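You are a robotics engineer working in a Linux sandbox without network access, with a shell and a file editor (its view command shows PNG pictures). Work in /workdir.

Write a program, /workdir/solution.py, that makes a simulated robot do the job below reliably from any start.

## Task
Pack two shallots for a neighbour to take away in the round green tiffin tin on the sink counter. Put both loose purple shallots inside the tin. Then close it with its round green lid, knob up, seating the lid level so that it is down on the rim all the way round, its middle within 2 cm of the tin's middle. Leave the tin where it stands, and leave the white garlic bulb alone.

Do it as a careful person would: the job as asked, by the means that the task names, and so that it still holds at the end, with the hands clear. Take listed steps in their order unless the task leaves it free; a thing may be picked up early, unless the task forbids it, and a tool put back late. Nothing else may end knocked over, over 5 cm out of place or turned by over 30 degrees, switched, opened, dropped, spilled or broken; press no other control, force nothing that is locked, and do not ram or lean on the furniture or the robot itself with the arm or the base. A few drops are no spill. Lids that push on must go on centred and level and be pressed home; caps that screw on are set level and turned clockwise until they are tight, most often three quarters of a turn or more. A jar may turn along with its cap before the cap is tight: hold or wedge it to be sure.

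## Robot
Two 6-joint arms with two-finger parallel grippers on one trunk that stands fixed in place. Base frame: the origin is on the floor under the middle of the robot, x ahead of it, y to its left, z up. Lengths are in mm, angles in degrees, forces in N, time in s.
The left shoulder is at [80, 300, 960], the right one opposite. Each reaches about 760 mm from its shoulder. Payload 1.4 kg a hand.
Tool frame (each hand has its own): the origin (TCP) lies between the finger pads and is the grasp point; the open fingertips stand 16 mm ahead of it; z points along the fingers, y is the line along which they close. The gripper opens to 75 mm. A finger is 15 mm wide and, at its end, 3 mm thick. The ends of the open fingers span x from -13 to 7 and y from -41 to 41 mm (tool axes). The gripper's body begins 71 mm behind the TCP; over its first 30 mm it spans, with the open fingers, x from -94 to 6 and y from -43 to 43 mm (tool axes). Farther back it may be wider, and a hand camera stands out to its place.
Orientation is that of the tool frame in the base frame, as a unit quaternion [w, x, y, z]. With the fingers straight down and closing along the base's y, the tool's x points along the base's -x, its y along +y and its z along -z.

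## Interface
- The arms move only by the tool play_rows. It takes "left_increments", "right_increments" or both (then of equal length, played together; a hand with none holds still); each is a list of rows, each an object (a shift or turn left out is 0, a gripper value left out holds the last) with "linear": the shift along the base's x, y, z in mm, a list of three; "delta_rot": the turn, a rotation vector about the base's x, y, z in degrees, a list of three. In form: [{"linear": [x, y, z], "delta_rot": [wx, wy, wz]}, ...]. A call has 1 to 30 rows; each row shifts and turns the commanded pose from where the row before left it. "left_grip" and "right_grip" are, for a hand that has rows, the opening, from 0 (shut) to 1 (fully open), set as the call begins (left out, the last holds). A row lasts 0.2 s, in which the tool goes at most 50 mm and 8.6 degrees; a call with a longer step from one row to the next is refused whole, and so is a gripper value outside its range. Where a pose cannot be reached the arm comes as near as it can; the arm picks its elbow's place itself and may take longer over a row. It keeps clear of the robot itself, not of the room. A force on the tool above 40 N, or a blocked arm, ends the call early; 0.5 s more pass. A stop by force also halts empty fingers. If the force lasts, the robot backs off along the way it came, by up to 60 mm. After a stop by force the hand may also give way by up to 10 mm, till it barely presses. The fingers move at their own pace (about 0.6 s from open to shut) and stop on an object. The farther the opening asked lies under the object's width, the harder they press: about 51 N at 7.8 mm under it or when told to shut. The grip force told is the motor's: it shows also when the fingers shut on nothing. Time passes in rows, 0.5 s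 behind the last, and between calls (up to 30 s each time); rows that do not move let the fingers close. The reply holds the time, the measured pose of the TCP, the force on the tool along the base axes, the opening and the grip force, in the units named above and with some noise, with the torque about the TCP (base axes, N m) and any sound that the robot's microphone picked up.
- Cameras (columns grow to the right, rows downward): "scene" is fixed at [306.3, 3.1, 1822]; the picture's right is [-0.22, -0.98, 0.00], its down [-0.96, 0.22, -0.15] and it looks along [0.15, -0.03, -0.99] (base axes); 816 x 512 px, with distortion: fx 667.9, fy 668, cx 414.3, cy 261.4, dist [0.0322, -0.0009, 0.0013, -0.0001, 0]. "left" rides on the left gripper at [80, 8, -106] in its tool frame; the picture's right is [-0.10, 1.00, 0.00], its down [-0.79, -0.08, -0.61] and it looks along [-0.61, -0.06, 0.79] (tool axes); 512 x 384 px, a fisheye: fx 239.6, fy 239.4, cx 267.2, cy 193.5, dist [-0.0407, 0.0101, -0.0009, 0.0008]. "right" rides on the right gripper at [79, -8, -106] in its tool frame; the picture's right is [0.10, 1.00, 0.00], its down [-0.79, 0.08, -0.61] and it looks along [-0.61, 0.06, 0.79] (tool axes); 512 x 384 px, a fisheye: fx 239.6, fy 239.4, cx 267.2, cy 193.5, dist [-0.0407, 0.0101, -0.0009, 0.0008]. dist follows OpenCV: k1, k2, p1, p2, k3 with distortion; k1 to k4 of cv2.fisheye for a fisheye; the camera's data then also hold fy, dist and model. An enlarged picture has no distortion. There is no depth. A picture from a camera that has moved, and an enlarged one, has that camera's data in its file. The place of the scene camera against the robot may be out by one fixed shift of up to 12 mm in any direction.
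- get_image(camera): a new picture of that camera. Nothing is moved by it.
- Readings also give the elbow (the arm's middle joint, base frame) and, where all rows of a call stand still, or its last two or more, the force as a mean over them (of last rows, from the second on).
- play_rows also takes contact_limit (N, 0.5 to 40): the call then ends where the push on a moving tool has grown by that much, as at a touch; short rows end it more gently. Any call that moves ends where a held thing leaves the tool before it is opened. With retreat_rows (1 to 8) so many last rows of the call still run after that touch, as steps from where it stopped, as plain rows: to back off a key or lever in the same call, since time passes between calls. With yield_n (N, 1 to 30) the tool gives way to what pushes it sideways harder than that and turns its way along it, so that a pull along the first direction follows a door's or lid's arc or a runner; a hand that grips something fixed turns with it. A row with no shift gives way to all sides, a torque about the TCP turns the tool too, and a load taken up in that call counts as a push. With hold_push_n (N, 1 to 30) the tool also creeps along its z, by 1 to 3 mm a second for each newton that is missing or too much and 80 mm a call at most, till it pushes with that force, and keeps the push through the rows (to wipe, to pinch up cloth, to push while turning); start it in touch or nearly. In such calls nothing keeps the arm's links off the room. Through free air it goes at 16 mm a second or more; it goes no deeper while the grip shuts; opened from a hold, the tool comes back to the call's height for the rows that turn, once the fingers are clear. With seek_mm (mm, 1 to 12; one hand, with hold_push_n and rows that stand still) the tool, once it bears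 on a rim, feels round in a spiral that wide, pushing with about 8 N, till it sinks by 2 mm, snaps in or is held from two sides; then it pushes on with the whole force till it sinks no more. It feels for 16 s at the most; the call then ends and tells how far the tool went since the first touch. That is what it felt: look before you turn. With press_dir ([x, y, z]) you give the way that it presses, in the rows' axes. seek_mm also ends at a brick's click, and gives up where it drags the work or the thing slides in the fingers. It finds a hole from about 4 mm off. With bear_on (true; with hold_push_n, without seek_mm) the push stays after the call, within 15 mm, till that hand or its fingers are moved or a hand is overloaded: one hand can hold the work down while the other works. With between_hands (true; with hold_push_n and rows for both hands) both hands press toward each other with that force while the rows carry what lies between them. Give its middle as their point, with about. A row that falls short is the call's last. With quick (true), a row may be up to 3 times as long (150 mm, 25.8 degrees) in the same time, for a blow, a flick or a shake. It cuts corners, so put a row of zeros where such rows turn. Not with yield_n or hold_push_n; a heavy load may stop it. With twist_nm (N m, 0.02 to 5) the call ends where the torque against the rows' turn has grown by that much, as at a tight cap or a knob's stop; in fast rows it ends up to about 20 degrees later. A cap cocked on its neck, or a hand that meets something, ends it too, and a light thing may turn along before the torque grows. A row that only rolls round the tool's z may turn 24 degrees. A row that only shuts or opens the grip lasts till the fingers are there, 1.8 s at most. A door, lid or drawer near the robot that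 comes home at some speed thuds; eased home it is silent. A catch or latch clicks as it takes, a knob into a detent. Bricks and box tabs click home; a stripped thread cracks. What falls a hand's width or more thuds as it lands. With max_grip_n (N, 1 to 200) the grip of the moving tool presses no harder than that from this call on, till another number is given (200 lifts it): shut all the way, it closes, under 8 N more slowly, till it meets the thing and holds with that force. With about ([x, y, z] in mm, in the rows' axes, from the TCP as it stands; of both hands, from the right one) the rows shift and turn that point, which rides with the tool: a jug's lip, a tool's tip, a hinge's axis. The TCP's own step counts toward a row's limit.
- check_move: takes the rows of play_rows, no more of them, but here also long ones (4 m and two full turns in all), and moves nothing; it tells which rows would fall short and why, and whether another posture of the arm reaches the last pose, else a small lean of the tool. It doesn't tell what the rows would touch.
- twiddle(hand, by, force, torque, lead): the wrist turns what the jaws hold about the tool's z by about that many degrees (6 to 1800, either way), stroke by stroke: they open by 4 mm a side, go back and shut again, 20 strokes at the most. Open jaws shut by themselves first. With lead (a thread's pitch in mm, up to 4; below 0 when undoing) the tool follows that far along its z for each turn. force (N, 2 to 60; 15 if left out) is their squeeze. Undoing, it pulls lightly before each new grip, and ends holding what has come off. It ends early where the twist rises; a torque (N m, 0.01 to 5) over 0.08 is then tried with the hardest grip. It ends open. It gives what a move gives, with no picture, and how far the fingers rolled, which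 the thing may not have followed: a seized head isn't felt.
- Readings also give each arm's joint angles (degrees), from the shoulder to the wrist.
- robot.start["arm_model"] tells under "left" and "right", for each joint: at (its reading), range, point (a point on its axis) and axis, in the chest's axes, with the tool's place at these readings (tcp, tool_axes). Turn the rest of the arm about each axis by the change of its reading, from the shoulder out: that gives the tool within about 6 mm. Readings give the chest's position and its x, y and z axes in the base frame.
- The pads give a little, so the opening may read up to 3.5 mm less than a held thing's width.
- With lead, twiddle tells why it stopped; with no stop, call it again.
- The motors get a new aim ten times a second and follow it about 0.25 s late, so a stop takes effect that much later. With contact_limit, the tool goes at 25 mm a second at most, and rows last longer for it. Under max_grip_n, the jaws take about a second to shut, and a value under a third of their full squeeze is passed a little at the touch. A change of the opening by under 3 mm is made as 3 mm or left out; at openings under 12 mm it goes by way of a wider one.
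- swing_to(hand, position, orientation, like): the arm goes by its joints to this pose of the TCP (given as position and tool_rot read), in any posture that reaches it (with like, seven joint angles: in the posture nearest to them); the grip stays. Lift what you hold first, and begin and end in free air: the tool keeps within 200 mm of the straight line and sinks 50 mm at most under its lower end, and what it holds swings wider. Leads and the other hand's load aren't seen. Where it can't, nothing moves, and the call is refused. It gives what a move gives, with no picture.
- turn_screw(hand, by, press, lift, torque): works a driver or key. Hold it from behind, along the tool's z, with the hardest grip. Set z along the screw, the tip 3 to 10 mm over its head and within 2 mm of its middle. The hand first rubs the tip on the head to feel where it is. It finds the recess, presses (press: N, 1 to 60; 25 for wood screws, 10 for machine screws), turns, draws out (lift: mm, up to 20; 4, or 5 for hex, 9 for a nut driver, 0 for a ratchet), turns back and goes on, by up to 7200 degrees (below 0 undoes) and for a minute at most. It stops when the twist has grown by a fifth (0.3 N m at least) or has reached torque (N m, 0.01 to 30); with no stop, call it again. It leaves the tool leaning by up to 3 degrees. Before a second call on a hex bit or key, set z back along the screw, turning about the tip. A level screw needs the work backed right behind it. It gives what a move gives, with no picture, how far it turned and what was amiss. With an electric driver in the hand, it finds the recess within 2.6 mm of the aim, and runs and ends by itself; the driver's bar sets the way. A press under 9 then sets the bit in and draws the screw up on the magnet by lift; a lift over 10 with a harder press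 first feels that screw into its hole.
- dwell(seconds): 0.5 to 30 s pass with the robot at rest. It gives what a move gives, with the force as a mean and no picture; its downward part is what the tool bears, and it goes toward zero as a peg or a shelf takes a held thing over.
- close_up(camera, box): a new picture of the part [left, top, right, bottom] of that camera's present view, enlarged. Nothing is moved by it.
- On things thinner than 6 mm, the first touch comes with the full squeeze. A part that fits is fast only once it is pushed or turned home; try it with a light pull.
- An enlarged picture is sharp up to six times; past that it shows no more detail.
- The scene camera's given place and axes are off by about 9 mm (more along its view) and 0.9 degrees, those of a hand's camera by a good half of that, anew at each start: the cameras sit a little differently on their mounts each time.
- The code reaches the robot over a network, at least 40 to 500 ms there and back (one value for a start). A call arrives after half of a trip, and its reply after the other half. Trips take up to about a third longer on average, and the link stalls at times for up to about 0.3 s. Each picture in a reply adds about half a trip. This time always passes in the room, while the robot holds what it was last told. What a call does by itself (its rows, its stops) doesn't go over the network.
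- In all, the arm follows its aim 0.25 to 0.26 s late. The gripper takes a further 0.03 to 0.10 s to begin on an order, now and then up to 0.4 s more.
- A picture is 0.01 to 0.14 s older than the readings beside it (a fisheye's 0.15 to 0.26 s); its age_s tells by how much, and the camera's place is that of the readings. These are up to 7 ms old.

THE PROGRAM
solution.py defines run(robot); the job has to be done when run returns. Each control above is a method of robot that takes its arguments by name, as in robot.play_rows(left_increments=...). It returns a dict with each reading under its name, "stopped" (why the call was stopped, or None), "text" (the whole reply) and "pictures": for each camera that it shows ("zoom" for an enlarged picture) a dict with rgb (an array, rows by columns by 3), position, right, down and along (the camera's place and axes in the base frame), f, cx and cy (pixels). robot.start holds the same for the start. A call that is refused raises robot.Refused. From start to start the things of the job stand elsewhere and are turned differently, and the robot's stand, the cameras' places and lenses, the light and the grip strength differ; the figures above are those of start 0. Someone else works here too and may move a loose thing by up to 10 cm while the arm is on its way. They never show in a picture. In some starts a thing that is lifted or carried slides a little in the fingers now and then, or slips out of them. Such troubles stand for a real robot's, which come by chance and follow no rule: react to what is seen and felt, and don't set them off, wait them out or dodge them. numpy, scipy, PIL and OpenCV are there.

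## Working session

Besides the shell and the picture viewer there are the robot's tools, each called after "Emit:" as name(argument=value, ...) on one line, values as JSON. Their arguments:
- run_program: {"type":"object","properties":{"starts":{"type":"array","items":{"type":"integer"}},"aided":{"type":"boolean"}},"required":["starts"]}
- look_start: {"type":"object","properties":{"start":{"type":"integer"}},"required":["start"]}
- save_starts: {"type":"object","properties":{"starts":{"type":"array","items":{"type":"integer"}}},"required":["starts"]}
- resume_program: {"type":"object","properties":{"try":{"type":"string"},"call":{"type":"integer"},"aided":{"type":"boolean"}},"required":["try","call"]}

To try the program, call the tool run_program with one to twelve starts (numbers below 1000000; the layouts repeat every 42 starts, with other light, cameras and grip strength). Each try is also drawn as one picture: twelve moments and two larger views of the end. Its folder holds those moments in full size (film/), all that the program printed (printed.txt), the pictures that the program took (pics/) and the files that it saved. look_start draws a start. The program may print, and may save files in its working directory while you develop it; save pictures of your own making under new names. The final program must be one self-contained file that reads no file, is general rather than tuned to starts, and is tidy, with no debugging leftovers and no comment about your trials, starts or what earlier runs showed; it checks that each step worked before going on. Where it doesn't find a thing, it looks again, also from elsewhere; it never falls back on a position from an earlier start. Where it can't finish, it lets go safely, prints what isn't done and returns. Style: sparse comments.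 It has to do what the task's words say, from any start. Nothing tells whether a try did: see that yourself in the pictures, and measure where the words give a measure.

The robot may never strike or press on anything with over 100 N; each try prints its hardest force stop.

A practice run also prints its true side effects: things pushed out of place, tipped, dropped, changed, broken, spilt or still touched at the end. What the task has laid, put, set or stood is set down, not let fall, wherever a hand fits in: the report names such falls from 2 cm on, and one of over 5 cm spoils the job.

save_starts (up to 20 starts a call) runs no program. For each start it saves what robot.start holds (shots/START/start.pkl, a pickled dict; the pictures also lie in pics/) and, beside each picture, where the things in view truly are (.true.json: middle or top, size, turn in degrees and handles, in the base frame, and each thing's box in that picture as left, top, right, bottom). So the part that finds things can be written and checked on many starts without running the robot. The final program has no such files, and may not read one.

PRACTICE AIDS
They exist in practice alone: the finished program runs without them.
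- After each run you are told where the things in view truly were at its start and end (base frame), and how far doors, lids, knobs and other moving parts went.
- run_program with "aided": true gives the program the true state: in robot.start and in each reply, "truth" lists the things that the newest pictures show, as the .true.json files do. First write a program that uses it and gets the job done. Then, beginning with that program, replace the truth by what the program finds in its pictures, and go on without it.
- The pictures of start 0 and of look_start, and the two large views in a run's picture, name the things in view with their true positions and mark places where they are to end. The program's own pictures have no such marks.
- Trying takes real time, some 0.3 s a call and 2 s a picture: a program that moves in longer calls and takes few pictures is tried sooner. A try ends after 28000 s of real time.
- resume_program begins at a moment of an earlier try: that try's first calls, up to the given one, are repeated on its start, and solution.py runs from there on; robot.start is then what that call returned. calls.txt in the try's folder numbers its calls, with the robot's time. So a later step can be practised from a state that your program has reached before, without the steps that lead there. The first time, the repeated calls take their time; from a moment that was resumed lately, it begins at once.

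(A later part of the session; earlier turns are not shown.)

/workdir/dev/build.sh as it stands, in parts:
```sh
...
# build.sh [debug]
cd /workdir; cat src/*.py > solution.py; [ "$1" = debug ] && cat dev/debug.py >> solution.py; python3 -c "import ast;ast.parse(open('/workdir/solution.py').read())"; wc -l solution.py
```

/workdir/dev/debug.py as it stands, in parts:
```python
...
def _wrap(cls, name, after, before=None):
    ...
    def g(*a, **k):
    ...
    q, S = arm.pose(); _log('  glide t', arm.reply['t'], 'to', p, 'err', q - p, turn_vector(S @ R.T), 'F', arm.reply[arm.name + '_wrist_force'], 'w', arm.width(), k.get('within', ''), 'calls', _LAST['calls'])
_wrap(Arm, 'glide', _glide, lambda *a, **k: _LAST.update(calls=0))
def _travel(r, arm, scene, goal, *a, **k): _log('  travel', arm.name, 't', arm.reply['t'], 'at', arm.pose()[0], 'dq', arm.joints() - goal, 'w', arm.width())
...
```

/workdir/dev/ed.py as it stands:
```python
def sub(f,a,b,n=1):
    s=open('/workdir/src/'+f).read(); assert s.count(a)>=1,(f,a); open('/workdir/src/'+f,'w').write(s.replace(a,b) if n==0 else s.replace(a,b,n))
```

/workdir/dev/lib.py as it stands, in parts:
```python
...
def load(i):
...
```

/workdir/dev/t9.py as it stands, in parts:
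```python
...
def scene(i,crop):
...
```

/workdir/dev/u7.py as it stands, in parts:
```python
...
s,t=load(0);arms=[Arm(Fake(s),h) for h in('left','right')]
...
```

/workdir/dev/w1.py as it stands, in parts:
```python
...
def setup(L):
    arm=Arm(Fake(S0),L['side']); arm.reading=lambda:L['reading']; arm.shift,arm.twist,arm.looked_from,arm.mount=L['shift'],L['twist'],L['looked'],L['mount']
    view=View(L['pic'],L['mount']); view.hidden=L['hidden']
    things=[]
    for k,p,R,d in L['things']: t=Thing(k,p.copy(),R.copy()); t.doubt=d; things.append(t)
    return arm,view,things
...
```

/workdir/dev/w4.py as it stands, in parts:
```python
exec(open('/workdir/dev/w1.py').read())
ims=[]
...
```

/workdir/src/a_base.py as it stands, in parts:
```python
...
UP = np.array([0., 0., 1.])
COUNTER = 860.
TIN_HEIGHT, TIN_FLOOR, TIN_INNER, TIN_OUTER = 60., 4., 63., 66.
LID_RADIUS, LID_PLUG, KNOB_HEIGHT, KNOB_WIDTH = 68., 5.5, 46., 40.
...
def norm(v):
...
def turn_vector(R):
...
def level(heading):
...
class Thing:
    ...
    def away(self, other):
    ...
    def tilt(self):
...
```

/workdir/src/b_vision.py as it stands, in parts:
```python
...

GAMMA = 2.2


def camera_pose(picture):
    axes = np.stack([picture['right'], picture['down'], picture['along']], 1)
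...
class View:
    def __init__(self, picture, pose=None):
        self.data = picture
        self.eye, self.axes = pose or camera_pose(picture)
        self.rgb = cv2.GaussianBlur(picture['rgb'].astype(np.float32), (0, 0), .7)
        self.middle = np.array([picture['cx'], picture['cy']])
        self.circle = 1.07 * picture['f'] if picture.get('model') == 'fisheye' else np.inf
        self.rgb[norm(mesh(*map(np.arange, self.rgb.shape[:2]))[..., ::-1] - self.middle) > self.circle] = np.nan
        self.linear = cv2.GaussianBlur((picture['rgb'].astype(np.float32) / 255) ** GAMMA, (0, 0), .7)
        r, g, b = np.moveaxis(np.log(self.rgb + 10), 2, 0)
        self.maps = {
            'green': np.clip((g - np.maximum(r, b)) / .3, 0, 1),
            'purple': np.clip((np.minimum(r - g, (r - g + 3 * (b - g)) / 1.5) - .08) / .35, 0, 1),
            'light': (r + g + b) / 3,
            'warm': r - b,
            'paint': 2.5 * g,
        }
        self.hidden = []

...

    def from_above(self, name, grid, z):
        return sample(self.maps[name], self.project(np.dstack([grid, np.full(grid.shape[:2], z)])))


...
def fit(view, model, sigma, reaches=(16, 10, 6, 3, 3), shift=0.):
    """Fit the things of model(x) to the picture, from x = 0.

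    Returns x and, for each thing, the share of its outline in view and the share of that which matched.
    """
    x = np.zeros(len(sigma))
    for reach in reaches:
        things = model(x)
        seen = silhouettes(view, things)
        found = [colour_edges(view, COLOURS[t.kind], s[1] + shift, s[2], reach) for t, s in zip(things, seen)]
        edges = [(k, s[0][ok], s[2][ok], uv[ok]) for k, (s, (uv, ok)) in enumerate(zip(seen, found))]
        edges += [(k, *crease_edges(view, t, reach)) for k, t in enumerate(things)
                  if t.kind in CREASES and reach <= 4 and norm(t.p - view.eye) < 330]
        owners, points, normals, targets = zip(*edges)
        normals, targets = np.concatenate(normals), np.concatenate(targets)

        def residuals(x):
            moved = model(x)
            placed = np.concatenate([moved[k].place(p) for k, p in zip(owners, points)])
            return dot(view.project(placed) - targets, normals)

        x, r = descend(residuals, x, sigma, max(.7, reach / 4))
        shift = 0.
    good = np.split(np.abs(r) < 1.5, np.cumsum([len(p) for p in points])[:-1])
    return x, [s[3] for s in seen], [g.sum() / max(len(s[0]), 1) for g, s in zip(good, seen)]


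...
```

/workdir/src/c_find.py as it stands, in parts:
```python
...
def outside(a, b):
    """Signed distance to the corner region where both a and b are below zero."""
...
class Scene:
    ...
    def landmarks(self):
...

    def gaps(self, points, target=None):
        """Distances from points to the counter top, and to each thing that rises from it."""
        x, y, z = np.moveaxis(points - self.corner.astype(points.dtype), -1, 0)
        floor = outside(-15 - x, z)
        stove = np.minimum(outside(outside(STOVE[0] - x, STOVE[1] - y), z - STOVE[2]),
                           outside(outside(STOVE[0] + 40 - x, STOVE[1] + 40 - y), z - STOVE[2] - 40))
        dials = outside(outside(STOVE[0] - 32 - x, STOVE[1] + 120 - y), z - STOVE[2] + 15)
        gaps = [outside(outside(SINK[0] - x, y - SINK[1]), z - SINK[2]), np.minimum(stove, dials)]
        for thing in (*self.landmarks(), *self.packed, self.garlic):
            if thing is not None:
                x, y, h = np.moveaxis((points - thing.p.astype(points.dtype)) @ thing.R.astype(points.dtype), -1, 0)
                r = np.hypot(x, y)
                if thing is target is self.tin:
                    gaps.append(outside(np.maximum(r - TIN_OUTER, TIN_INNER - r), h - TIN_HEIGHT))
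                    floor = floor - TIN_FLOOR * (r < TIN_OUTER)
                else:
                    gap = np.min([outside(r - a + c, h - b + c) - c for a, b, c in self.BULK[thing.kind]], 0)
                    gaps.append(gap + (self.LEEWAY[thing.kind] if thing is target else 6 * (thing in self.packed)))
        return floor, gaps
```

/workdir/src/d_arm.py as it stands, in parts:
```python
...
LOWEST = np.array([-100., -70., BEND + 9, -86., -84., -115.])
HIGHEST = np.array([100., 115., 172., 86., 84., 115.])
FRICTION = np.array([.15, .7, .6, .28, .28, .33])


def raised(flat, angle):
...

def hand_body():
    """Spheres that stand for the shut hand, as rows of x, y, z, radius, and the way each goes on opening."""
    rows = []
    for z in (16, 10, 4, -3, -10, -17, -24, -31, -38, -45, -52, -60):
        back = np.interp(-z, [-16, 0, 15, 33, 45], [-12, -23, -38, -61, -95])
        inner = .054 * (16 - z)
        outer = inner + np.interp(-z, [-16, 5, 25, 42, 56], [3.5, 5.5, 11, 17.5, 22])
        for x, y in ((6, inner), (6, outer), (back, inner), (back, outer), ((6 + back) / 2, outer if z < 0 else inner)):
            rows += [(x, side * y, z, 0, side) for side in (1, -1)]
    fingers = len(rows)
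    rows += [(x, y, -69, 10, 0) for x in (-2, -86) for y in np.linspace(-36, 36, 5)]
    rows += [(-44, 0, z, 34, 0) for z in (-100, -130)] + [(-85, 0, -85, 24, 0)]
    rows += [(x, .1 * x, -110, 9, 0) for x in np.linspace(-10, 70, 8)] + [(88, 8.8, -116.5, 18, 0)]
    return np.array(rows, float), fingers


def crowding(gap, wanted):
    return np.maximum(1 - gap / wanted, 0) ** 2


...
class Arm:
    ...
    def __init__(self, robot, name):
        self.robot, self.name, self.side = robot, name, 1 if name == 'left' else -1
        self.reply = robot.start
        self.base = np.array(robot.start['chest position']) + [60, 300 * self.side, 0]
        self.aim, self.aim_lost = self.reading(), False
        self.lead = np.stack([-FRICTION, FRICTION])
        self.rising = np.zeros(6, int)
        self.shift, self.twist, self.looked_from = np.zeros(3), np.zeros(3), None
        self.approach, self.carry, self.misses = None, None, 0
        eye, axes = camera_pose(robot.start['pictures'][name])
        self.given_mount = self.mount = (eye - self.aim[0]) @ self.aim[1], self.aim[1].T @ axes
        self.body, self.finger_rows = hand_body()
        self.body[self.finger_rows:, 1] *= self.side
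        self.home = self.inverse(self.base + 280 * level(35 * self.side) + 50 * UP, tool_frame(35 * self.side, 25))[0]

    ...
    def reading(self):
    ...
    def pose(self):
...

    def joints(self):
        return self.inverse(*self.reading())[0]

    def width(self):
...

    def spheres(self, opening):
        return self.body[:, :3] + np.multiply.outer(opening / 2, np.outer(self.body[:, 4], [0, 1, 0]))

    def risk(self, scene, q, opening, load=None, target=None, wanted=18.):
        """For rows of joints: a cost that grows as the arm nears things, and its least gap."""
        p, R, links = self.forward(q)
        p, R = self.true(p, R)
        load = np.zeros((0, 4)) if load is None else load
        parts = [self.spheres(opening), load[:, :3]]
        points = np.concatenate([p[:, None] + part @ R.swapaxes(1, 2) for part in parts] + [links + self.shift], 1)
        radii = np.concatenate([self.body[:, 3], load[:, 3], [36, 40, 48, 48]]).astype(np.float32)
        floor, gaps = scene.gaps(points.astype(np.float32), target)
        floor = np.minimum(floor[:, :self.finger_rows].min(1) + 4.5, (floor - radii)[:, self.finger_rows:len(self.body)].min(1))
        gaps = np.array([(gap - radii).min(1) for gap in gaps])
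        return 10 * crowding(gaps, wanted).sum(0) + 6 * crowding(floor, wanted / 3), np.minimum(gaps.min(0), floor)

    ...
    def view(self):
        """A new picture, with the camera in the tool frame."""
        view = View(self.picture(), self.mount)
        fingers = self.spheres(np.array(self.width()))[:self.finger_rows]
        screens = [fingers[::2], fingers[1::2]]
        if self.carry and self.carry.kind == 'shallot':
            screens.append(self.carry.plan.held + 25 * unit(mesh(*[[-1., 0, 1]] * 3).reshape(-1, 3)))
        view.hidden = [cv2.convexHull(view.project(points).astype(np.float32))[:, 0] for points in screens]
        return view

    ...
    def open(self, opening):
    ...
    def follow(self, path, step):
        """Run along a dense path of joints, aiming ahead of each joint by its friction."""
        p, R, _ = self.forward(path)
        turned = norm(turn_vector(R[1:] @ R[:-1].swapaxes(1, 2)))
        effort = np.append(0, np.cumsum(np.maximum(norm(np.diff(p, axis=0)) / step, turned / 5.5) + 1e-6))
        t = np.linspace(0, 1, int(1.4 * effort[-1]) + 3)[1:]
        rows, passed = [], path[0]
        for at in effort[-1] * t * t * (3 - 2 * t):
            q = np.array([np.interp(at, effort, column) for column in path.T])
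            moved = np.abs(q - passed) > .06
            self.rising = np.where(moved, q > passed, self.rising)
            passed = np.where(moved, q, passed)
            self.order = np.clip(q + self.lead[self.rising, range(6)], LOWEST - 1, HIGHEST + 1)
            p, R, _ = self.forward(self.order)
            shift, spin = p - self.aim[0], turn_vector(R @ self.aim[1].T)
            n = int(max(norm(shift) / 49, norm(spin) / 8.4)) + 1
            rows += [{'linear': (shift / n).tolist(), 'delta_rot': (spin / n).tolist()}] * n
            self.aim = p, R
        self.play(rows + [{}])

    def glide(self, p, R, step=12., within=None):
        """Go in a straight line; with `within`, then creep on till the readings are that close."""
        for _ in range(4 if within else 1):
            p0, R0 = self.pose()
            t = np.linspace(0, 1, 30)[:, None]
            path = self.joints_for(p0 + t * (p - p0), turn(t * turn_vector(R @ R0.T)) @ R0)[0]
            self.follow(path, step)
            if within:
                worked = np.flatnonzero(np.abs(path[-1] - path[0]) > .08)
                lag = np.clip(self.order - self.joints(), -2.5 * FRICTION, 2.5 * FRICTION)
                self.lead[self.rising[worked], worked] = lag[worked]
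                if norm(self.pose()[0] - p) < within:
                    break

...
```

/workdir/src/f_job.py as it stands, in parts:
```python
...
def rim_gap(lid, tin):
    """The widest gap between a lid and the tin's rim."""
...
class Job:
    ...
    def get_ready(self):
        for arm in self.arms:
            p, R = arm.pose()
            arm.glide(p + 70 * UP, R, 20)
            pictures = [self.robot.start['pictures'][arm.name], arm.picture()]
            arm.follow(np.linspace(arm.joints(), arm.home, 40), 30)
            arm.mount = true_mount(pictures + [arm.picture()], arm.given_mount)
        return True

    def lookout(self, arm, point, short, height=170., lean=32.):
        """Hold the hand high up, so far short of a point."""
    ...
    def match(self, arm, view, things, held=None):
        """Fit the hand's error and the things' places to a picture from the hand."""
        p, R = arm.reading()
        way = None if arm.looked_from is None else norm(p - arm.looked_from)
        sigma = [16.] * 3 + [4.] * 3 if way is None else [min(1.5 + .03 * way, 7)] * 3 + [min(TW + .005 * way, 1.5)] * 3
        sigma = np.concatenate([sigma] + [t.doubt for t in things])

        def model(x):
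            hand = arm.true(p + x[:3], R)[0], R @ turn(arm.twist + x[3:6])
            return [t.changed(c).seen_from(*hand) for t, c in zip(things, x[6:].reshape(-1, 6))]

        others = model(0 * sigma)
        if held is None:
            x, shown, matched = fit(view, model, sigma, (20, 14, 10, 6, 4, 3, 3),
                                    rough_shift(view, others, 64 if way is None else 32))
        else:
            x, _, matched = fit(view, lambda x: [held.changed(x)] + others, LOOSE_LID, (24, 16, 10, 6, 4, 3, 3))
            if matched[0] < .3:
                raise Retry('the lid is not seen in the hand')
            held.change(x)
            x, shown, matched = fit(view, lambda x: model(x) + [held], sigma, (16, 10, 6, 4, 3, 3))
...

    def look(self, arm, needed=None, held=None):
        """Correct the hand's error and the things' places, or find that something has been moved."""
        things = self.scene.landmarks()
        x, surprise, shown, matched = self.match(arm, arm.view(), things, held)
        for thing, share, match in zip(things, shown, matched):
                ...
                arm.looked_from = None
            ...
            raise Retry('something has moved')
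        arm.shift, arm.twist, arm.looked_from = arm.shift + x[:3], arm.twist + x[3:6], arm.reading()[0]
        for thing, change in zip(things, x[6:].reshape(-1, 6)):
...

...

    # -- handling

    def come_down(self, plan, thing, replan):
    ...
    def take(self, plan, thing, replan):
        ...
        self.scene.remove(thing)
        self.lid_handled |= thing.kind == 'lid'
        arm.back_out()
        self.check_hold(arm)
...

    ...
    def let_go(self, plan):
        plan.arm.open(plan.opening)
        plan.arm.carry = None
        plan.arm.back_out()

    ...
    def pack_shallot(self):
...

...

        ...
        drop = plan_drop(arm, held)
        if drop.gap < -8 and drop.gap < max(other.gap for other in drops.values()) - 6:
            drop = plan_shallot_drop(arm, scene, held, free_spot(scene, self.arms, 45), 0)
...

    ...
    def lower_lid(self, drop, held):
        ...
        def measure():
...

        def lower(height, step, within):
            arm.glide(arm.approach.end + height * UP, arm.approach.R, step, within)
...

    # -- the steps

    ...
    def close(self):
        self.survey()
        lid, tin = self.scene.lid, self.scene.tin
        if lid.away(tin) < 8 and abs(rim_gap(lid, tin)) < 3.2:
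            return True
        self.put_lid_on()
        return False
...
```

```bash
cd /workdir; python3 - <<'E'
exec(open('/workdir/dev/ed.py').read())
sub('b_vision.py',"GAMMA = 2.2\n\n\n","")
sub('b_vision.py',"** GAMMA","** 2.2")
sub('a_base.py',"60., 4., 63., 66.","60., 4., 62., 66.")
sub('b_vision.py','''    good = np.split(np.abs(r) < 1.5, np.cumsum([len(p) for p in points])[:-1])
    return x, [s[3] for s in seen], [g.sum() / max(len(s[0]), 1) for g, s in zip(good, seen)]
''','''    shown, matched = [], []
    good = np.split(np.abs(r) < 1.5, np.cumsum([len(p) for p in points]))
    for (_, uv, normals, share), (_, ok), hits in zip(seen, found, good):
        telling = np.sum(ok | ~view.glares(uv - 2 * normals))
        shown.append(share * telling / max(len(uv), 1))
        matched.append(hits.sum() / max(telling, 1))
    return x, shown, matched
''')
sub('b_vision.py','''    def from_above(''','''    def glares(self, uv):
        columns, rows = uv.round().astype(int).T
        return self.rgb[rows, columns, 1] > 248

    def from_above(''')
# hollow tin
sub('c_find.py','''                    gaps.append(outside(np.maximum(r - TIN_OUTER, TIN_INNER - r), h - TIN_HEIGHT))
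                    floor = floor - TIN_FLOOR * (r < TIN_OUTER)
''','''                    gaps.append(outside(TIN_INNER - r, h - TIN_HEIGHT))
                    floor = floor - TIN_FLOOR
''')
sub('c_find.py','''        """Distances from points to the counter top, and to each thing that rises from it."""''','''        """Distances from points to the counter top, the sink, the stove and each thing; as the target, the tin is a pit."""''')
sub('c_find.py','''    def gaps(self''','''    def in_sight(self, eye):
        """The landmarks that neither the sink nor the stove hides."""
        return [t for t in self.landmarks() if np.min(self.gaps(np.linspace(eye, t.p + 25 * UP, 30)[:-2])[1][:2]) > 8]

    def gaps(self''')
sub('d_arm.py','''        parts = [self.spheres(opening), load[:, :3]]
        points = np.concatenate([p[:, None] + part @ R.swapaxes(1, 2) for part in parts] + [links + self.shift], 1)
        radii = np.concatenate([self.body[:, 3], load[:, 3], [36, 40, 48, 48]]).astype(np.float32)
        floor, gaps = scene.gaps(points.astype(np.float32), target)
        floor = np.minimum(floor[:, :self.finger_rows].min(1) + 4.5, (floor - radii)[:, self.finger_rows:len(self.body)].min(1))
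        gaps = np.array([(gap - radii).min(1) for gap in gaps])
        return''','''
        def nearest(points, radii, target=None):
            floor, gaps = scene.gaps(points.astype(np.float32), target)
            return (floor - radii).min(1), np.array([(gap - radii).min(1) for gap in gaps])

        def placed(points):
            return p[:, None] + points @ R.swapaxes(1, 2)

        tips, gaps = nearest(placed(self.fingers(opening)), 0, target)
        floor, others = nearest(np.hstack([placed(self.body[:, :3]), links + self.shift]), [*self.body[:, 3], 36, 40, 48, 48])
        floor, gaps = np.minimum(floor, tips + 4.5), np.minimum(gaps, others)
        if load is not None:
            gaps = np.minimum(gaps, nearest(placed(load[:, :3]), load[:, 3], target)[1])
        return''')
sub('d_arm.py',"        load = np.zeros((0, 4)) if load is None else load\n","")
sub('d_arm.py','''    def spheres(self, opening):
        return self.body[:, :3] + np.multiply.outer(opening / 2, np.outer(self.body[:, 4], [0, 1, 0]))
''','''    def fingers(self, opening):
        return FINGERS + np.multiply.outer(opening / 2, np.sign(FINGERS) * [0, 1, 0])
''')
s=open('src/d_arm.py').read(); a=s.index('def hand_body'); b=s.index('def crowding')
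s=s[:a]+'''def finger_points():
    """Points all over the shut fingers, the two fingers by turns."""
    rows = []
    for z in (16, 10, 4, -3, -10, -17, -24, -31, -38, -45, -52, -60):
        back = np.interp(-z, [-16, 0, 15, 33, 45], [-12, -23, -38, -61, -95])
        inner = .054 * (17 - z)
        outer = inner + np.interp(-z, [-16, 5, 25, 42, 56], [3.5, 5.5, 11, 17.5, 22])
        for x, y in ((6, inner), (6, outer), (back, inner), (back, outer), ((6 + back) / 2, outer if z < 0 else inner)):
            rows += [(x, y, z), (x, -y, z)]
    return np.array(rows)


FINGERS = finger_points()
# The rest of the left hand and its camera, as spheres: x, y, z, radius.
BODY = np.array([(x, y, -69, 10) for x in (-2, -86) for y in np.linspace(-36, 36, 5)]
                + [(-44, 0, -100, 34), (-44, 0, -130, 34), (-85, 0, -85, 24)]
                + [(x, .1 * x, -110, 9) for x in np.linspace(-10, 70, 8)] + [(88, 8.8, -116.5, 18)])


'''+s[b:]
open('src/d_arm.py','w').write(s)
sub('d_arm.py','''        self.body, self.finger_rows = hand_body()
        self.body[self.finger_rows:, 1] *= self.side
''','''        self.body = BODY * [1, self.side, 1, 1]
''')
sub('d_arm.py',"self.spheres(np.array(self.width()))[:self.finger_rows]","self.fingers(np.array(self.width()))")
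sub('d_arm.py',"FRICTION = np.array([.15, .7, .6, .28, .28, .33])\n","FRICTION = np.array([.15, .7, .6, .28, .28, .33])\nLID_SAG = np.array([0, .25, .35, .55, 0, 0])\n")
sub('d_arm.py',"        self.rising = np.zeros(6, int)\n","        self.rising, self.sag = np.zeros(6, int), 0\n")
sub('d_arm.py',"np.clip(q + self.lead[self.rising, range(6)], LOWEST","np.clip(q + self.lead[self.rising, range(6)] - self.sag, LOWEST")
sub('d_arm.py',"np.clip(self.order - self.joints(),","np.clip(self.order + self.sag - self.joints(),")
sub('d_arm.py',"if norm(self.pose()[0] - p) < within:","if norm((self.pose()[0] - p) * [1, 1, .6]) < within:")
sub('d_arm.py','''    def joints(self):''','''    def strayed(self):
        """How far the hand has gone and turned since it last looked."""
        p, R = self.reading()
        return norm(p - self.looked_from[0]) + 4 * norm(turn_vector(R @ self.looked_from[1].T))

    def joints(self):''')
sub('f_job.py',"TW = .4\n","")
sub('f_job.py',"TW + ",".5 + ")
sub('f_job.py',"else norm(p - arm.looked_from)","else arm.strayed()")
sub('f_job.py',"arm.twist + x[3:6], arm.reading()[0]","arm.twist + x[3:6], arm.reading()")
sub('f_job.py',"        things = self.scene.landmarks()\n","        p, R = arm.pose()\n        things = self.scene.in_sight(p + R @ arm.mount[0])\n")
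sub('f_job.py',"        self.lid_handled |= thing.kind == 'lid'\n","        if thing.kind == 'lid':\n            self.lid_handled, arm.sag = True, LID_SAG\n")
sub('f_job.py',"        plan.arm.open(plan.opening)\n        plan.arm.carry = None\n","        plan.arm.carry, plan.arm.sag = None, 0\n        plan.arm.open(plan.opening)\n")
sub('f_job.py',"            arm.carry = None\n","            arm.carry, arm.sag = None, 0\n")
sub('f_job.py',"if drop.gap < -8 and drop.gap < max(other.gap for other in drops.values()) - 6:","if drop.gap < min(2, max(other.gap for other in drops.values()) - 4):")
s=open('src/f_job.py').read(); a=s.index('        def lower(height'); b=s.index('    # -- the steps')
s=s[:a]+'''        def lower(height, within=None):
            arm.glide(arm.approach.end + height * UP, arm.approach.R, 6, within)

        measure()
        lower(28, 2.5)
        for _ in range(3):
            arm.sag = LID_SAG
            lower(18, 2.5)
            measure()
            for _ in range(3):
                lower(9.5, 1.3)
                lid = measure()
                if lid.away(tin) < 1.5 and lid.tilt() < 2:
                    break
            lower(0)
            arm.sag = 0
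            lower(-2)
            lid = measure()
            if lid.away(tin) < 4.5 and rim_gap(lid, tin) < 2.8:
                break
        return arm.approach

'''+s[b:]
open('src/f_job.py','w').write(s)
sub('f_job.py','''        lid, tin = self.scene.lid, self.scene.tin
        if lid.away(tin) < 8 and abs(rim_gap(lid, tin)) < 3.2:
            return True
''','''        if self.lid_seated():
            return True
''')
sub('f_job.py','''    # -- handling
''','''    def lid_seated(self):
        """Look at the seam from nearly level."""
        lid, tin = self.scene.lid, self.scene.tin
        if lid.away(tin) > 10 or abs(rim_gap(lid, tin)) > 12:
            return False
        arm = min(self.arms, key=lambda arm: norm(tin.p - arm.base))
        self.lookout(arm, tin.p, 25, 130, 66)
        self.look(arm, lid)
        return lid.away(tin) < 6 and rim_gap(lid, tin) < 3.2

    # -- handling
''')
s=open('dev/debug.py').read()
s=s.replace("_wrap(Arm, 'glide'","""_MOVES = []
_wrap(Arm, 'follow', lambda r, arm, path, step: _MOVES.append(dict(arm=arm.name, path=path[::max(1, len(path) // 10)], goal=path[-1], step=step, order=arm.order, rising=arm.rising.copy(), sag=arm.sag, q=arm.joints(), carry=arm.carry and arm.carry.kind, t=arm.reply['t'])))
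_wrap(Arm, 'glide'""",1)
s+="    pickle.dump(_MOVES, open('moves.pkl', 'wb'))\n"
open('dev/debug.py','w').write(s)
s=open('dev/w1.py').read().replace("L['looked'],L['mount']","L['looked'],L['mount']\n    if isinstance(L['looked'],np.ndarray): arm.looked_from=(L['looked'],L['reading'][1])")
open('dev/w1.py','w').write(s)
E
(OMP_NUM_THREADS=1 python3 dev/u7.py 0 21 > /tmp/a.txt & OMP_NUM_THREADS=1 python3 dev/u7.py 21 42 > /tmp/b.txt; wait); cat /tmp/a.txt /tmp/b.txt | sed -E 's/ +/ /g; s/\| L.*//' | awk '{s=$0; n=gsub(/> [0-9.]+ gap ?(-|[0-6]\.)/,"&",s); if(n>0) print}'; python3 dev/v3.py
```

```text
 3 | l 8.7 gap 3.1 [-15 51 24] g0.6 w52 > 13.0 gap 1.4 [ 7 58 4] dz10 | r 0.0 gap 6.0 [ 1 25 -1] g0.0 w66 > 9.7 gap 3.7 [-7 36 6] dz11 
13 | l 1.8 gap 5.4 [-13 40 9] g0.3 w56 > 7.1 gap 8.8 [ 2 54 0] dz13 | r 0.0 gap 6.1 [ 0 25 0] g0.0 w66 > 12.0 gap 3.2 [13 46 24] dz13 
20 | l 2.6 gap 5.2 [ 3 43 6] g0.2 w53 > 2.4 gap 11.4 [-3 38 2] dz4 | l 0.1 gap 5.9 [-2 35 0] g0.0 w65 > 6.9 gap 6.1 [ 1 29 8] dz9 
31 | l 0.6 gap 5.9 [-32 41 0] g0.0 w64 > 8.3 gap 4.9 [ 9 51 -1] dz9 | r 0.0 gap 6.2 [ 1 25 0] g0.0 w72 > 9.1 gap 6.8 [ 5 47 -5] dz13 
[[-21.3  -24.43  -6.27  -5.63]
 [ -8.16  -8.11  -1.57  -3.16]
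 [  3.7    2.05   0.84   1.12]
 [ 14.42  13.03   3.12   5.13]
 [ 32.31  28.24   6.01  10.3 ]] 26.692654848098755
```

```bash
cd /workdir; ls; wc -l src/*; cat src/a_base.py src/b_vision.py
```

```text
bak
dev
pics
runs
shots
solution.py
src
start0
tab.py
   94 src/a_base.py
  268 src/b_vision.py
  169 src/c_find.py
  256 src/d_arm.py
  115 src/e_plan.py
  374 src/f_job.py
 1276 total
"""Pack two shallots into the green tiffin tin and close it with its lid. Lengths in mm, angles in degrees."""
from collections import namedtuple

import cv2
import numpy as np
from scipy.spatial.transform import Rotation

UP = np.array([0., 0., 1.])
COUNTER = 860.
TIN_HEIGHT, TIN_FLOOR, TIN_INNER, TIN_OUTER = 60., 4., 62., 66.
LID_RADIUS, LID_PLUG, KNOB_HEIGHT, KNOB_WIDTH = 68., 5.5, 46., 40.
SEAT = (TIN_HEIGHT - LID_PLUG) * UP
SHALLOT_MIDDLE, SHALLOT_RADIUS = 15.5, 16.5
OPEN = 75.
LOOSE_LID = [6, 6, 6, 5, 5, .1]

# Each thing as convex turned parts, given by (radius, height) profiles.
SHAPES = {
    'tin': [[(60.2, 1.2), (65.4, 7.1), (66, 50), (65.8, 60)]],
    'lid': [[(68, 5.5), (68, 8.4), (46.5, 19.3), (5, 26.8)], [(12.9, 37.2), (19.9, 41.6), (19.9, 51.1), (10, 57.7)],
            [(59, .5), (59, 5.5)], [(10, 26), (10, 36)]],
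    'shallot': [[(5.6, 1), (11.5, 5.2), (15, 13.7), (13.5, 22.2), (5.6, 32.3)]],
}
# Level circles (radius, height) where the paint turns brighter above (1) or below (-1).
CREASES = {'tin': (66., 49.8, -1), 'lid': (68., 8.4, 1)}
COLOURS = {'tin': 'green', 'lid': 'green', 'shallot': 'purple'}


def norm(v):
    return np.linalg.norm(v, axis=-1)


def unit(v):
    return v / np.maximum(norm(v), 1e-9)[..., None]


def dot(a, b):
    return np.sum(a * b, -1)


def turn(vector):
    return Rotation.from_rotvec(np.radians(vector)).as_matrix()


def turn_vector(R):
    return np.degrees(Rotation.from_matrix(R).as_rotvec())


def level(heading):
    a = np.radians(heading)
    return np.stack([np.cos(a), np.sin(a), 0 * a], -1)


def bearing(v):
    return np.degrees(np.arctan2(v[..., 1], v[..., 0]))


def tool_frame(heading, lean, roll=0.):
    """The fingers lean from straight down towards the heading, then roll about their own axis."""
    angles = np.stack(np.broadcast_arrays(heading, 180. - lean, roll), -1)
    return Rotation.from_euler('ZYZ', angles, degrees=True).as_matrix()


class Retry(Exception):
    """A step did not work; the counter has to be looked over again."""


class Thing:
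    """`p` is the middle of its foot; `doubt` is how well x, y, z, its two tilts and its size (%) are known."""

    def __init__(self, kind, p, R=None, size=1.):
        self.kind, self.p, self.R, self.size = kind, np.array(p, float), np.eye(3) if R is None else R, size
        self.doubt = [4, 4, 1, .1, .1, 5] if kind == 'shallot' else [4, 4, .1, .1, .1, .1]

    def place(self, points):
        return self.size * points @ self.R.T + self.p

    def changed(self, x):
        return Thing(self.kind, self.p + x[:3], self.R @ turn([x[3], x[4], 0]), 1 + x[5] / 100)

    def change(self, x):
        new = self.changed(x)
        self.p, self.R = new.p, new.R

    def seen_from(self, p, R):
        return Thing(self.kind, (self.p - p) @ R, R.T @ self.R, self.size)

    def away(self, other):
        return norm((self.p - other.p)[:2])

    def tilt(self):
        return np.degrees(np.arccos(np.clip(self.R[2, 2], -1, 1)))


# ---------------------------------------------------------------- pictures

def camera_pose(picture):
    axes = np.stack([picture['right'], picture['down'], picture['along']], 1)
    return np.array(picture['position'], float), Rotation.from_matrix(axes).as_matrix()


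class View:
    def __init__(self, picture, pose=None):
        self.data = picture
        self.eye, self.axes = pose or camera_pose(picture)
        self.rgb = cv2.GaussianBlur(picture['rgb'].astype(np.float32), (0, 0), .7)
        self.middle = np.array([picture['cx'], picture['cy']])
        self.circle = 1.07 * picture['f'] if picture.get('model') == 'fisheye' else np.inf
        self.rgb[norm(mesh(*map(np.arange, self.rgb.shape[:2]))[..., ::-1] - self.middle) > self.circle] = np.nan
        self.linear = cv2.GaussianBlur((picture['rgb'].astype(np.float32) / 255) ** 2.2, (0, 0), .7)
        r, g, b = np.moveaxis(np.log(self.rgb + 10), 2, 0)
        self.maps = {
            'green': np.clip((g - np.maximum(r, b)) / .3, 0, 1),
            'purple': np.clip((np.minimum(r - g, (r - g + 3 * (b - g)) / 1.5) - .08) / .35, 0, 1),
            'light': (r + g + b) / 3,
            'warm': r - b,
            'paint': 2.5 * g,
        }
        self.hidden = []

    def project(self, points):
        c = (points - self.eye) @ self.axes
        x, y, z, k = c[..., 0], c[..., 1], c[..., 2], self.data.get('dist')
        if self.data.get('model') == 'fisheye':
            r = np.maximum(np.hypot(x, y), 1e-9)
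            t = np.arctan2(r, z)
            s = t * np.polyval([k[3], k[2], k[1], k[0], 1], np.minimum(t * t, 3)) / r
            x, y = x * s, y * s
        else:
            x, y = x / z, y / z
            if k is not None:
                r2 = x * x + y * y
                s = np.polyval([k[4], k[1], k[0], 1], r2)
                x, y = (x * s + 2 * k[2] * x * y + k[3] * (r2 + 2 * x * x),
                        y * s + 2 * k[3] * x * y + k[2] * (r2 + 2 * y * y))
        f = self.data['f']
        return self.middle + np.stack([f * x, self.data.get('fy', f) * y], -1)

    def across(self, points, tangents):
        """Pixels of points on an edge, and the edge's normals in the picture."""
        uv = self.project(points)
        d = unit(self.project(points + .5 * tangents) - uv)
        return uv, np.stack([d[..., 1], -d[..., 0]], -1)

    def holds(self, uv, margin=4):
        framed = (uv > margin) & (uv < np.array(self.rgb.shape[1::-1]) - 1 - margin)
        return framed.all(-1) & (norm(uv - self.middle) < self.circle - margin)

    def glares(self, uv):
        columns, rows = uv.round().astype(int).T
        return self.rgb[rows, columns, 1] > 248

    def from_above(self, name, grid, z):
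        return sample(self.maps[name], self.project(np.dstack([grid, np.full(grid.shape[:2], z)])))


def sample(image, uv):
    uv = uv.astype(np.float32)
    return cv2.remap(image, uv[..., 0], uv[..., 1], cv2.INTER_LINEAR, borderValue=(np.nan,) * 3)


def mesh(*axes):
    return np.stack(np.meshgrid(*axes, indexing='ij'), -1)


def outline(profile, eye):
    """Silhouette points and tangents of a convex turned part seen from `eye`, in its own frame."""
    ring = level(np.arange(0, 360, 7.5))
    points = np.concatenate([r * ring + z * UP for r, z in profile])
    rays = points - eye
    w = unit(unit(rays).mean(0))
    u = unit(np.cross(w, [.3, .9, .1]))
    flat = np.stack([rays @ u, rays @ np.cross(w, u)], 1) / np.maximum(rays @ w, 1)[:, None]
    hull = cv2.convexHull(flat.astype(np.float32), returnPoints=False)[:, 0]
    hull = np.append(hull, hull[0])
    arc = np.append(0, np.cumsum(norm(np.diff(unit(rays[hull]), axis=0))))
    count = 24 + int(max(profile)[0])
    at = (np.arange(count) + .5) / count * arc[-1]
    k = np.searchsorted(arc, at) - 1
    a, b = points[hull[k]], points[hull[k + 1]]
    return a + (b - a) * ((at - arc[k]) / (arc[k + 1] - arc[k]))[:, None], unit(b - a)


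def covered(uv, polygons, margin):
    polygons = [polygon.astype(np.float32) for polygon in polygons]
    return np.array([any(cv2.pointPolygonTest(polygon, point, True) > -margin for polygon in polygons)
                     for point in uv.tolist()], bool)


def silhouettes(view, things):
    """For each thing: outline points (own frame), pixels, outward normals, and the share not hidden."""
    parts = []
    for thing in things:
        for profile in SHAPES[thing.kind]:
            points, tangents = outline(profile, (view.eye - thing.p) @ thing.R)
            uv, normals = view.across(thing.place(points), tangents @ thing.R.T)
            normals *= np.sign(np.sum(normals * (uv - uv.mean(0))))
            parts.append((thing, points, uv, normals, norm(thing.place(points.mean(0)) - view.eye)))
    result = []
    for thing in things:
        own, rows = [part for part in parts if part[0] is thing], []
        for _, points, uv, normals, distance in own:
            outer = ~covered(uv, [p[2] for p in own if p[2] is not uv], 1)
            fronts = [p[2] for p in parts
                      if p[0] is not thing and (p[4] < distance or COLOURS[p[0].kind] == COLOURS[thing.kind])]
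            free = outer & view.holds(uv)
            free[free] = ~covered(uv[free], fronts + view.hidden, 3)
            rows.append((points[free], uv[free], normals[free], free[outer]))
        points, uv, normals, free = (np.concatenate(column) for column in zip(*rows))
        result.append((points, uv, normals, free.mean()))
    return result


def colour_edges(view, colour, uv, normals, reach):
    """Where the colour ends along each normal, and whether it does."""
    if not len(uv):
        return uv, np.zeros(0, bool)
    step, band = .5, 6
    half = int(reach / step) + band + 2
    offsets = np.arange(-half, half + 1) * step
    at = uv[:, None] + normals[:, None] * offsets[:, None]
    values = sample(view.maps[colour], at)
    total, outside = np.cumsum(np.nan_to_num(values), 1), np.cumsum(np.isnan(values), 1)
    k = np.arange(band + 2, 2 * half - band - 1)
    drop = (total[:, k - 1] - total[:, k - 1 - band] - total[:, k + band] + total[:, k]) / band
    drop[outside[:, k + band] > outside[:, k - 1 - band]] = 0
    rows = np.arange(len(uv))
    best = np.argmax(drop * (1 - .3 * (offsets[k] / reach) ** 2), 1)
    slope = norm(np.gradient(np.nan_to_num(sample(view.linear, at)), axis=1))
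    near = np.arange(-3, 4)
    j = k[best] + near[np.argmax(slope[rows[:, None], k[best][:, None] + near] * (1 - .03 * near ** 2), 1)]
    a, b, c = slope[rows, j - 1], slope[rows, j], slope[rows, j + 1]
    offset = offsets[j] + step * np.clip((a - c) / (2 * np.minimum(a - 2 * b + c, -1e-9)), -1, 1)
    return uv + normals * offset[:, None], (drop[rows, best] > (.35 if reach > 4 else .2)) & (b > .0005)


def crease_edges(view, thing, reach):
    """Points of a thing's crease (own frame), their normals in the picture, and where they are seen."""
    radius, height, side = CREASES[thing.kind]
    eye = (view.eye - thing.p) @ thing.R
    out = level(bearing(eye) + np.arange(-72, 73, 3.))
    points = radius * out + height * UP
    uv, normals = view.across(thing.place(points), side * np.cross(out, UP) @ thing.R.T)
    found, ok = colour_edges(view, 'paint', uv, normals, reach)
    ok &= (dot(out, unit(eye - points)) > .2) & (sample(view.maps['green'], (found + 2 * normals)[None])[0] > .3)
    return points[ok], normals[ok], found[ok]


def rough_shift(view, things, reach):
    """The shift of the picture, in pixels, that lays the outlines best on their colours."""
    shifts = mesh(*[np.arange(-reach, reach + 1, 4.)] * 2).reshape(-1, 2)
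    score = -.1 * (norm(shifts) / reach) ** 2
    for thing, (_, uv, normals, _) in zip(things, silhouettes(view, things)):
        if len(uv):
            image, at = view.maps[COLOURS[thing.kind]], shifts[:, None] + uv
            score += np.nansum(sample(image, at - 4 * normals) - sample(image, at + 4 * normals), 1) / 60
    return shifts[np.argmax(score)]


def descend(residuals, x, sigma, scale):
    """A few robust Gauss-Newton steps, with x held near zero by sigma."""
    weight = np.diag(1 / np.asarray(sigma, float) ** 2)
    r = residuals(x)
    J = np.stack([(residuals(x + .01 * e) - r) / .01 for e in np.eye(len(x))], 1)
    for power in (1, 2, 2):
        w = (1 + (r / scale) ** 2) ** -power / (4 * scale ** 2)
        x = x - np.linalg.solve(J.T @ (J * w[:, None]) + weight, J.T @ (w * r) + weight @ x)
        r = residuals(x)
    return x, r


def fit(view, model, sigma, reaches=(16, 10, 6, 3, 3), shift=0.):
    """Fit the things of model(x) to the picture, from x = 0.

    Returns x and, for each thing, the share of its outline in view and the share of that which matched.
    """
    x = np.zeros(len(sigma))
    for reach in reaches:
        things = model(x)
        seen = silhouettes(view, things)
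        found = [colour_edges(view, COLOURS[t.kind], s[1] + shift, s[2], reach) for t, s in zip(things, seen)]
        edges = [(k, s[0][ok], s[2][ok], uv[ok]) for k, (s, (uv, ok)) in enumerate(zip(seen, found))]
        edges += [(k, *crease_edges(view, t, reach)) for k, t in enumerate(things)
                  if t.kind in CREASES and reach <= 4 and norm(t.p - view.eye) < 330]
        owners, points, normals, targets = zip(*edges)
        normals, targets = np.concatenate(normals), np.concatenate(targets)

        def residuals(x):
            moved = model(x)
            placed = np.concatenate([moved[k].place(p) for k, p in zip(owners, points)])
            return dot(view.project(placed) - targets, normals)

        x, r = descend(residuals, x, sigma, max(.7, reach / 4))
        shift = 0.
    shown, matched = [], []
    good = np.split(np.abs(r) < 1.5, np.cumsum([len(p) for p in points]))
    for (_, uv, normals, share), (_, ok), hits in zip(seen, found, good):
        telling = np.sum(ok | ~view.glares(uv - 2 * normals))
        shown.append(share * telling / max(len(uv), 1))
        matched.append(hits.sum() / max(telling, 1))
    return x, shown, matched


def fit_alone(view, thing, slack=15., reaches=(16, 10, 6, 3, 3)):
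    """Slide a thing over the counter till it matches; returns it and the share of its outline that did."""
    x, shown, matched = fit(view, lambda x: [Thing(thing.kind, thing.p + [*x, 0])], [slack] * 2, reaches)
    return Thing(thing.kind, thing.p + [*x, 0]), shown[0] * matched[0]


# Edges of one fully open finger, in the tool frame.
FINGER_EDGES = [
    [(6, 37.6, 10), (6, 41.1, -55)],
    [(6, 41.1, 14), (6, 43.9, -5), (6, 50.5, -25), (6, 58, -42), (6, 63, -56)],
    [(-8.7, 37.5, 12), (-29.5, 38.7, -10), (-46.8, 39.8, -30)],
    [(6, 45, -62.2), (6, 58, -62.2)],
]


def true_mount(pictures, mount):
    """Where a hand's camera really sits, told by the open fingers in its pictures."""
    points, tangents = [], []
    for edge, count in zip(FINGER_EDGES, (10, 4, 6, 6)):
        for side in (1, -1):
            corners = np.array(edge) * [1, side, 1]
            for a, b in zip(corners, corners[1:]):
                points += list(np.linspace(a, b, 2 * count + 1)[1::2])
                tangents += [unit(b - a)] * count
    points = np.array(points)
    view = View(pictures[0], mount)
    normals = view.across(points, np.array(tangents))[1]
    slopes = [np.dstack(np.gradient(cv2.GaussianBlur(np.sqrt(p['rgb'].mean(2, dtype=np.float32) + 4), (0, 0), 1))[::-1])
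              for p in pictures]

    def strength(uv, normals):
        return np.mean([np.sqrt(np.abs(np.nansum(sample(s, uv) * normals, -1))) for s in slopes], 0)

    def pixels(x):
        view.eye, view.axes = mount[0] + x[:3], turn(x[3:]) @ mount[1]
        return view.project(points)

    def score(uv):
        return np.minimum(strength(uv, normals), .8).mean(1)

    def refined(pitch):
        x = np.array([0, 0, 0, 0, pitch, 0.])
        pixels(x)
        x[:3] = shifts[np.argmax(score(view.project(points - shifts[:, None])))]
        for reach in (4, 3, 2, 2):
            at = pixels(x)[:, None] + normals[:, None] * np.arange(-reach, reach + .1, .25)[:, None]
            edge = strength(at, normals[:, None])
            best = edge.argmax(1)
            ok = (best > 0) & (best < at.shape[1] - 1) & (edge.max(1) > .25)
            targets = at[np.arange(len(at)), best]
            x, _ = descend(lambda x: np.sum((pixels(x) - targets) * normals, 1)[ok], x, [7] * 3 + [1.2] * 3, 1.)
        return x

    shifts = mesh(*[np.arange(-20, 20.1, 1.6)] * 3).reshape(-1, 3)
    shifts = shifts[norm(shifts) < 21]
    x = max((refined(pitch) for pitch in (-1., 0., 1.)), key=lambda x: score(pixels(x)[None])[0])
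    return mount[0] + x[:3], turn(x[3:]) @ mount[1]
```

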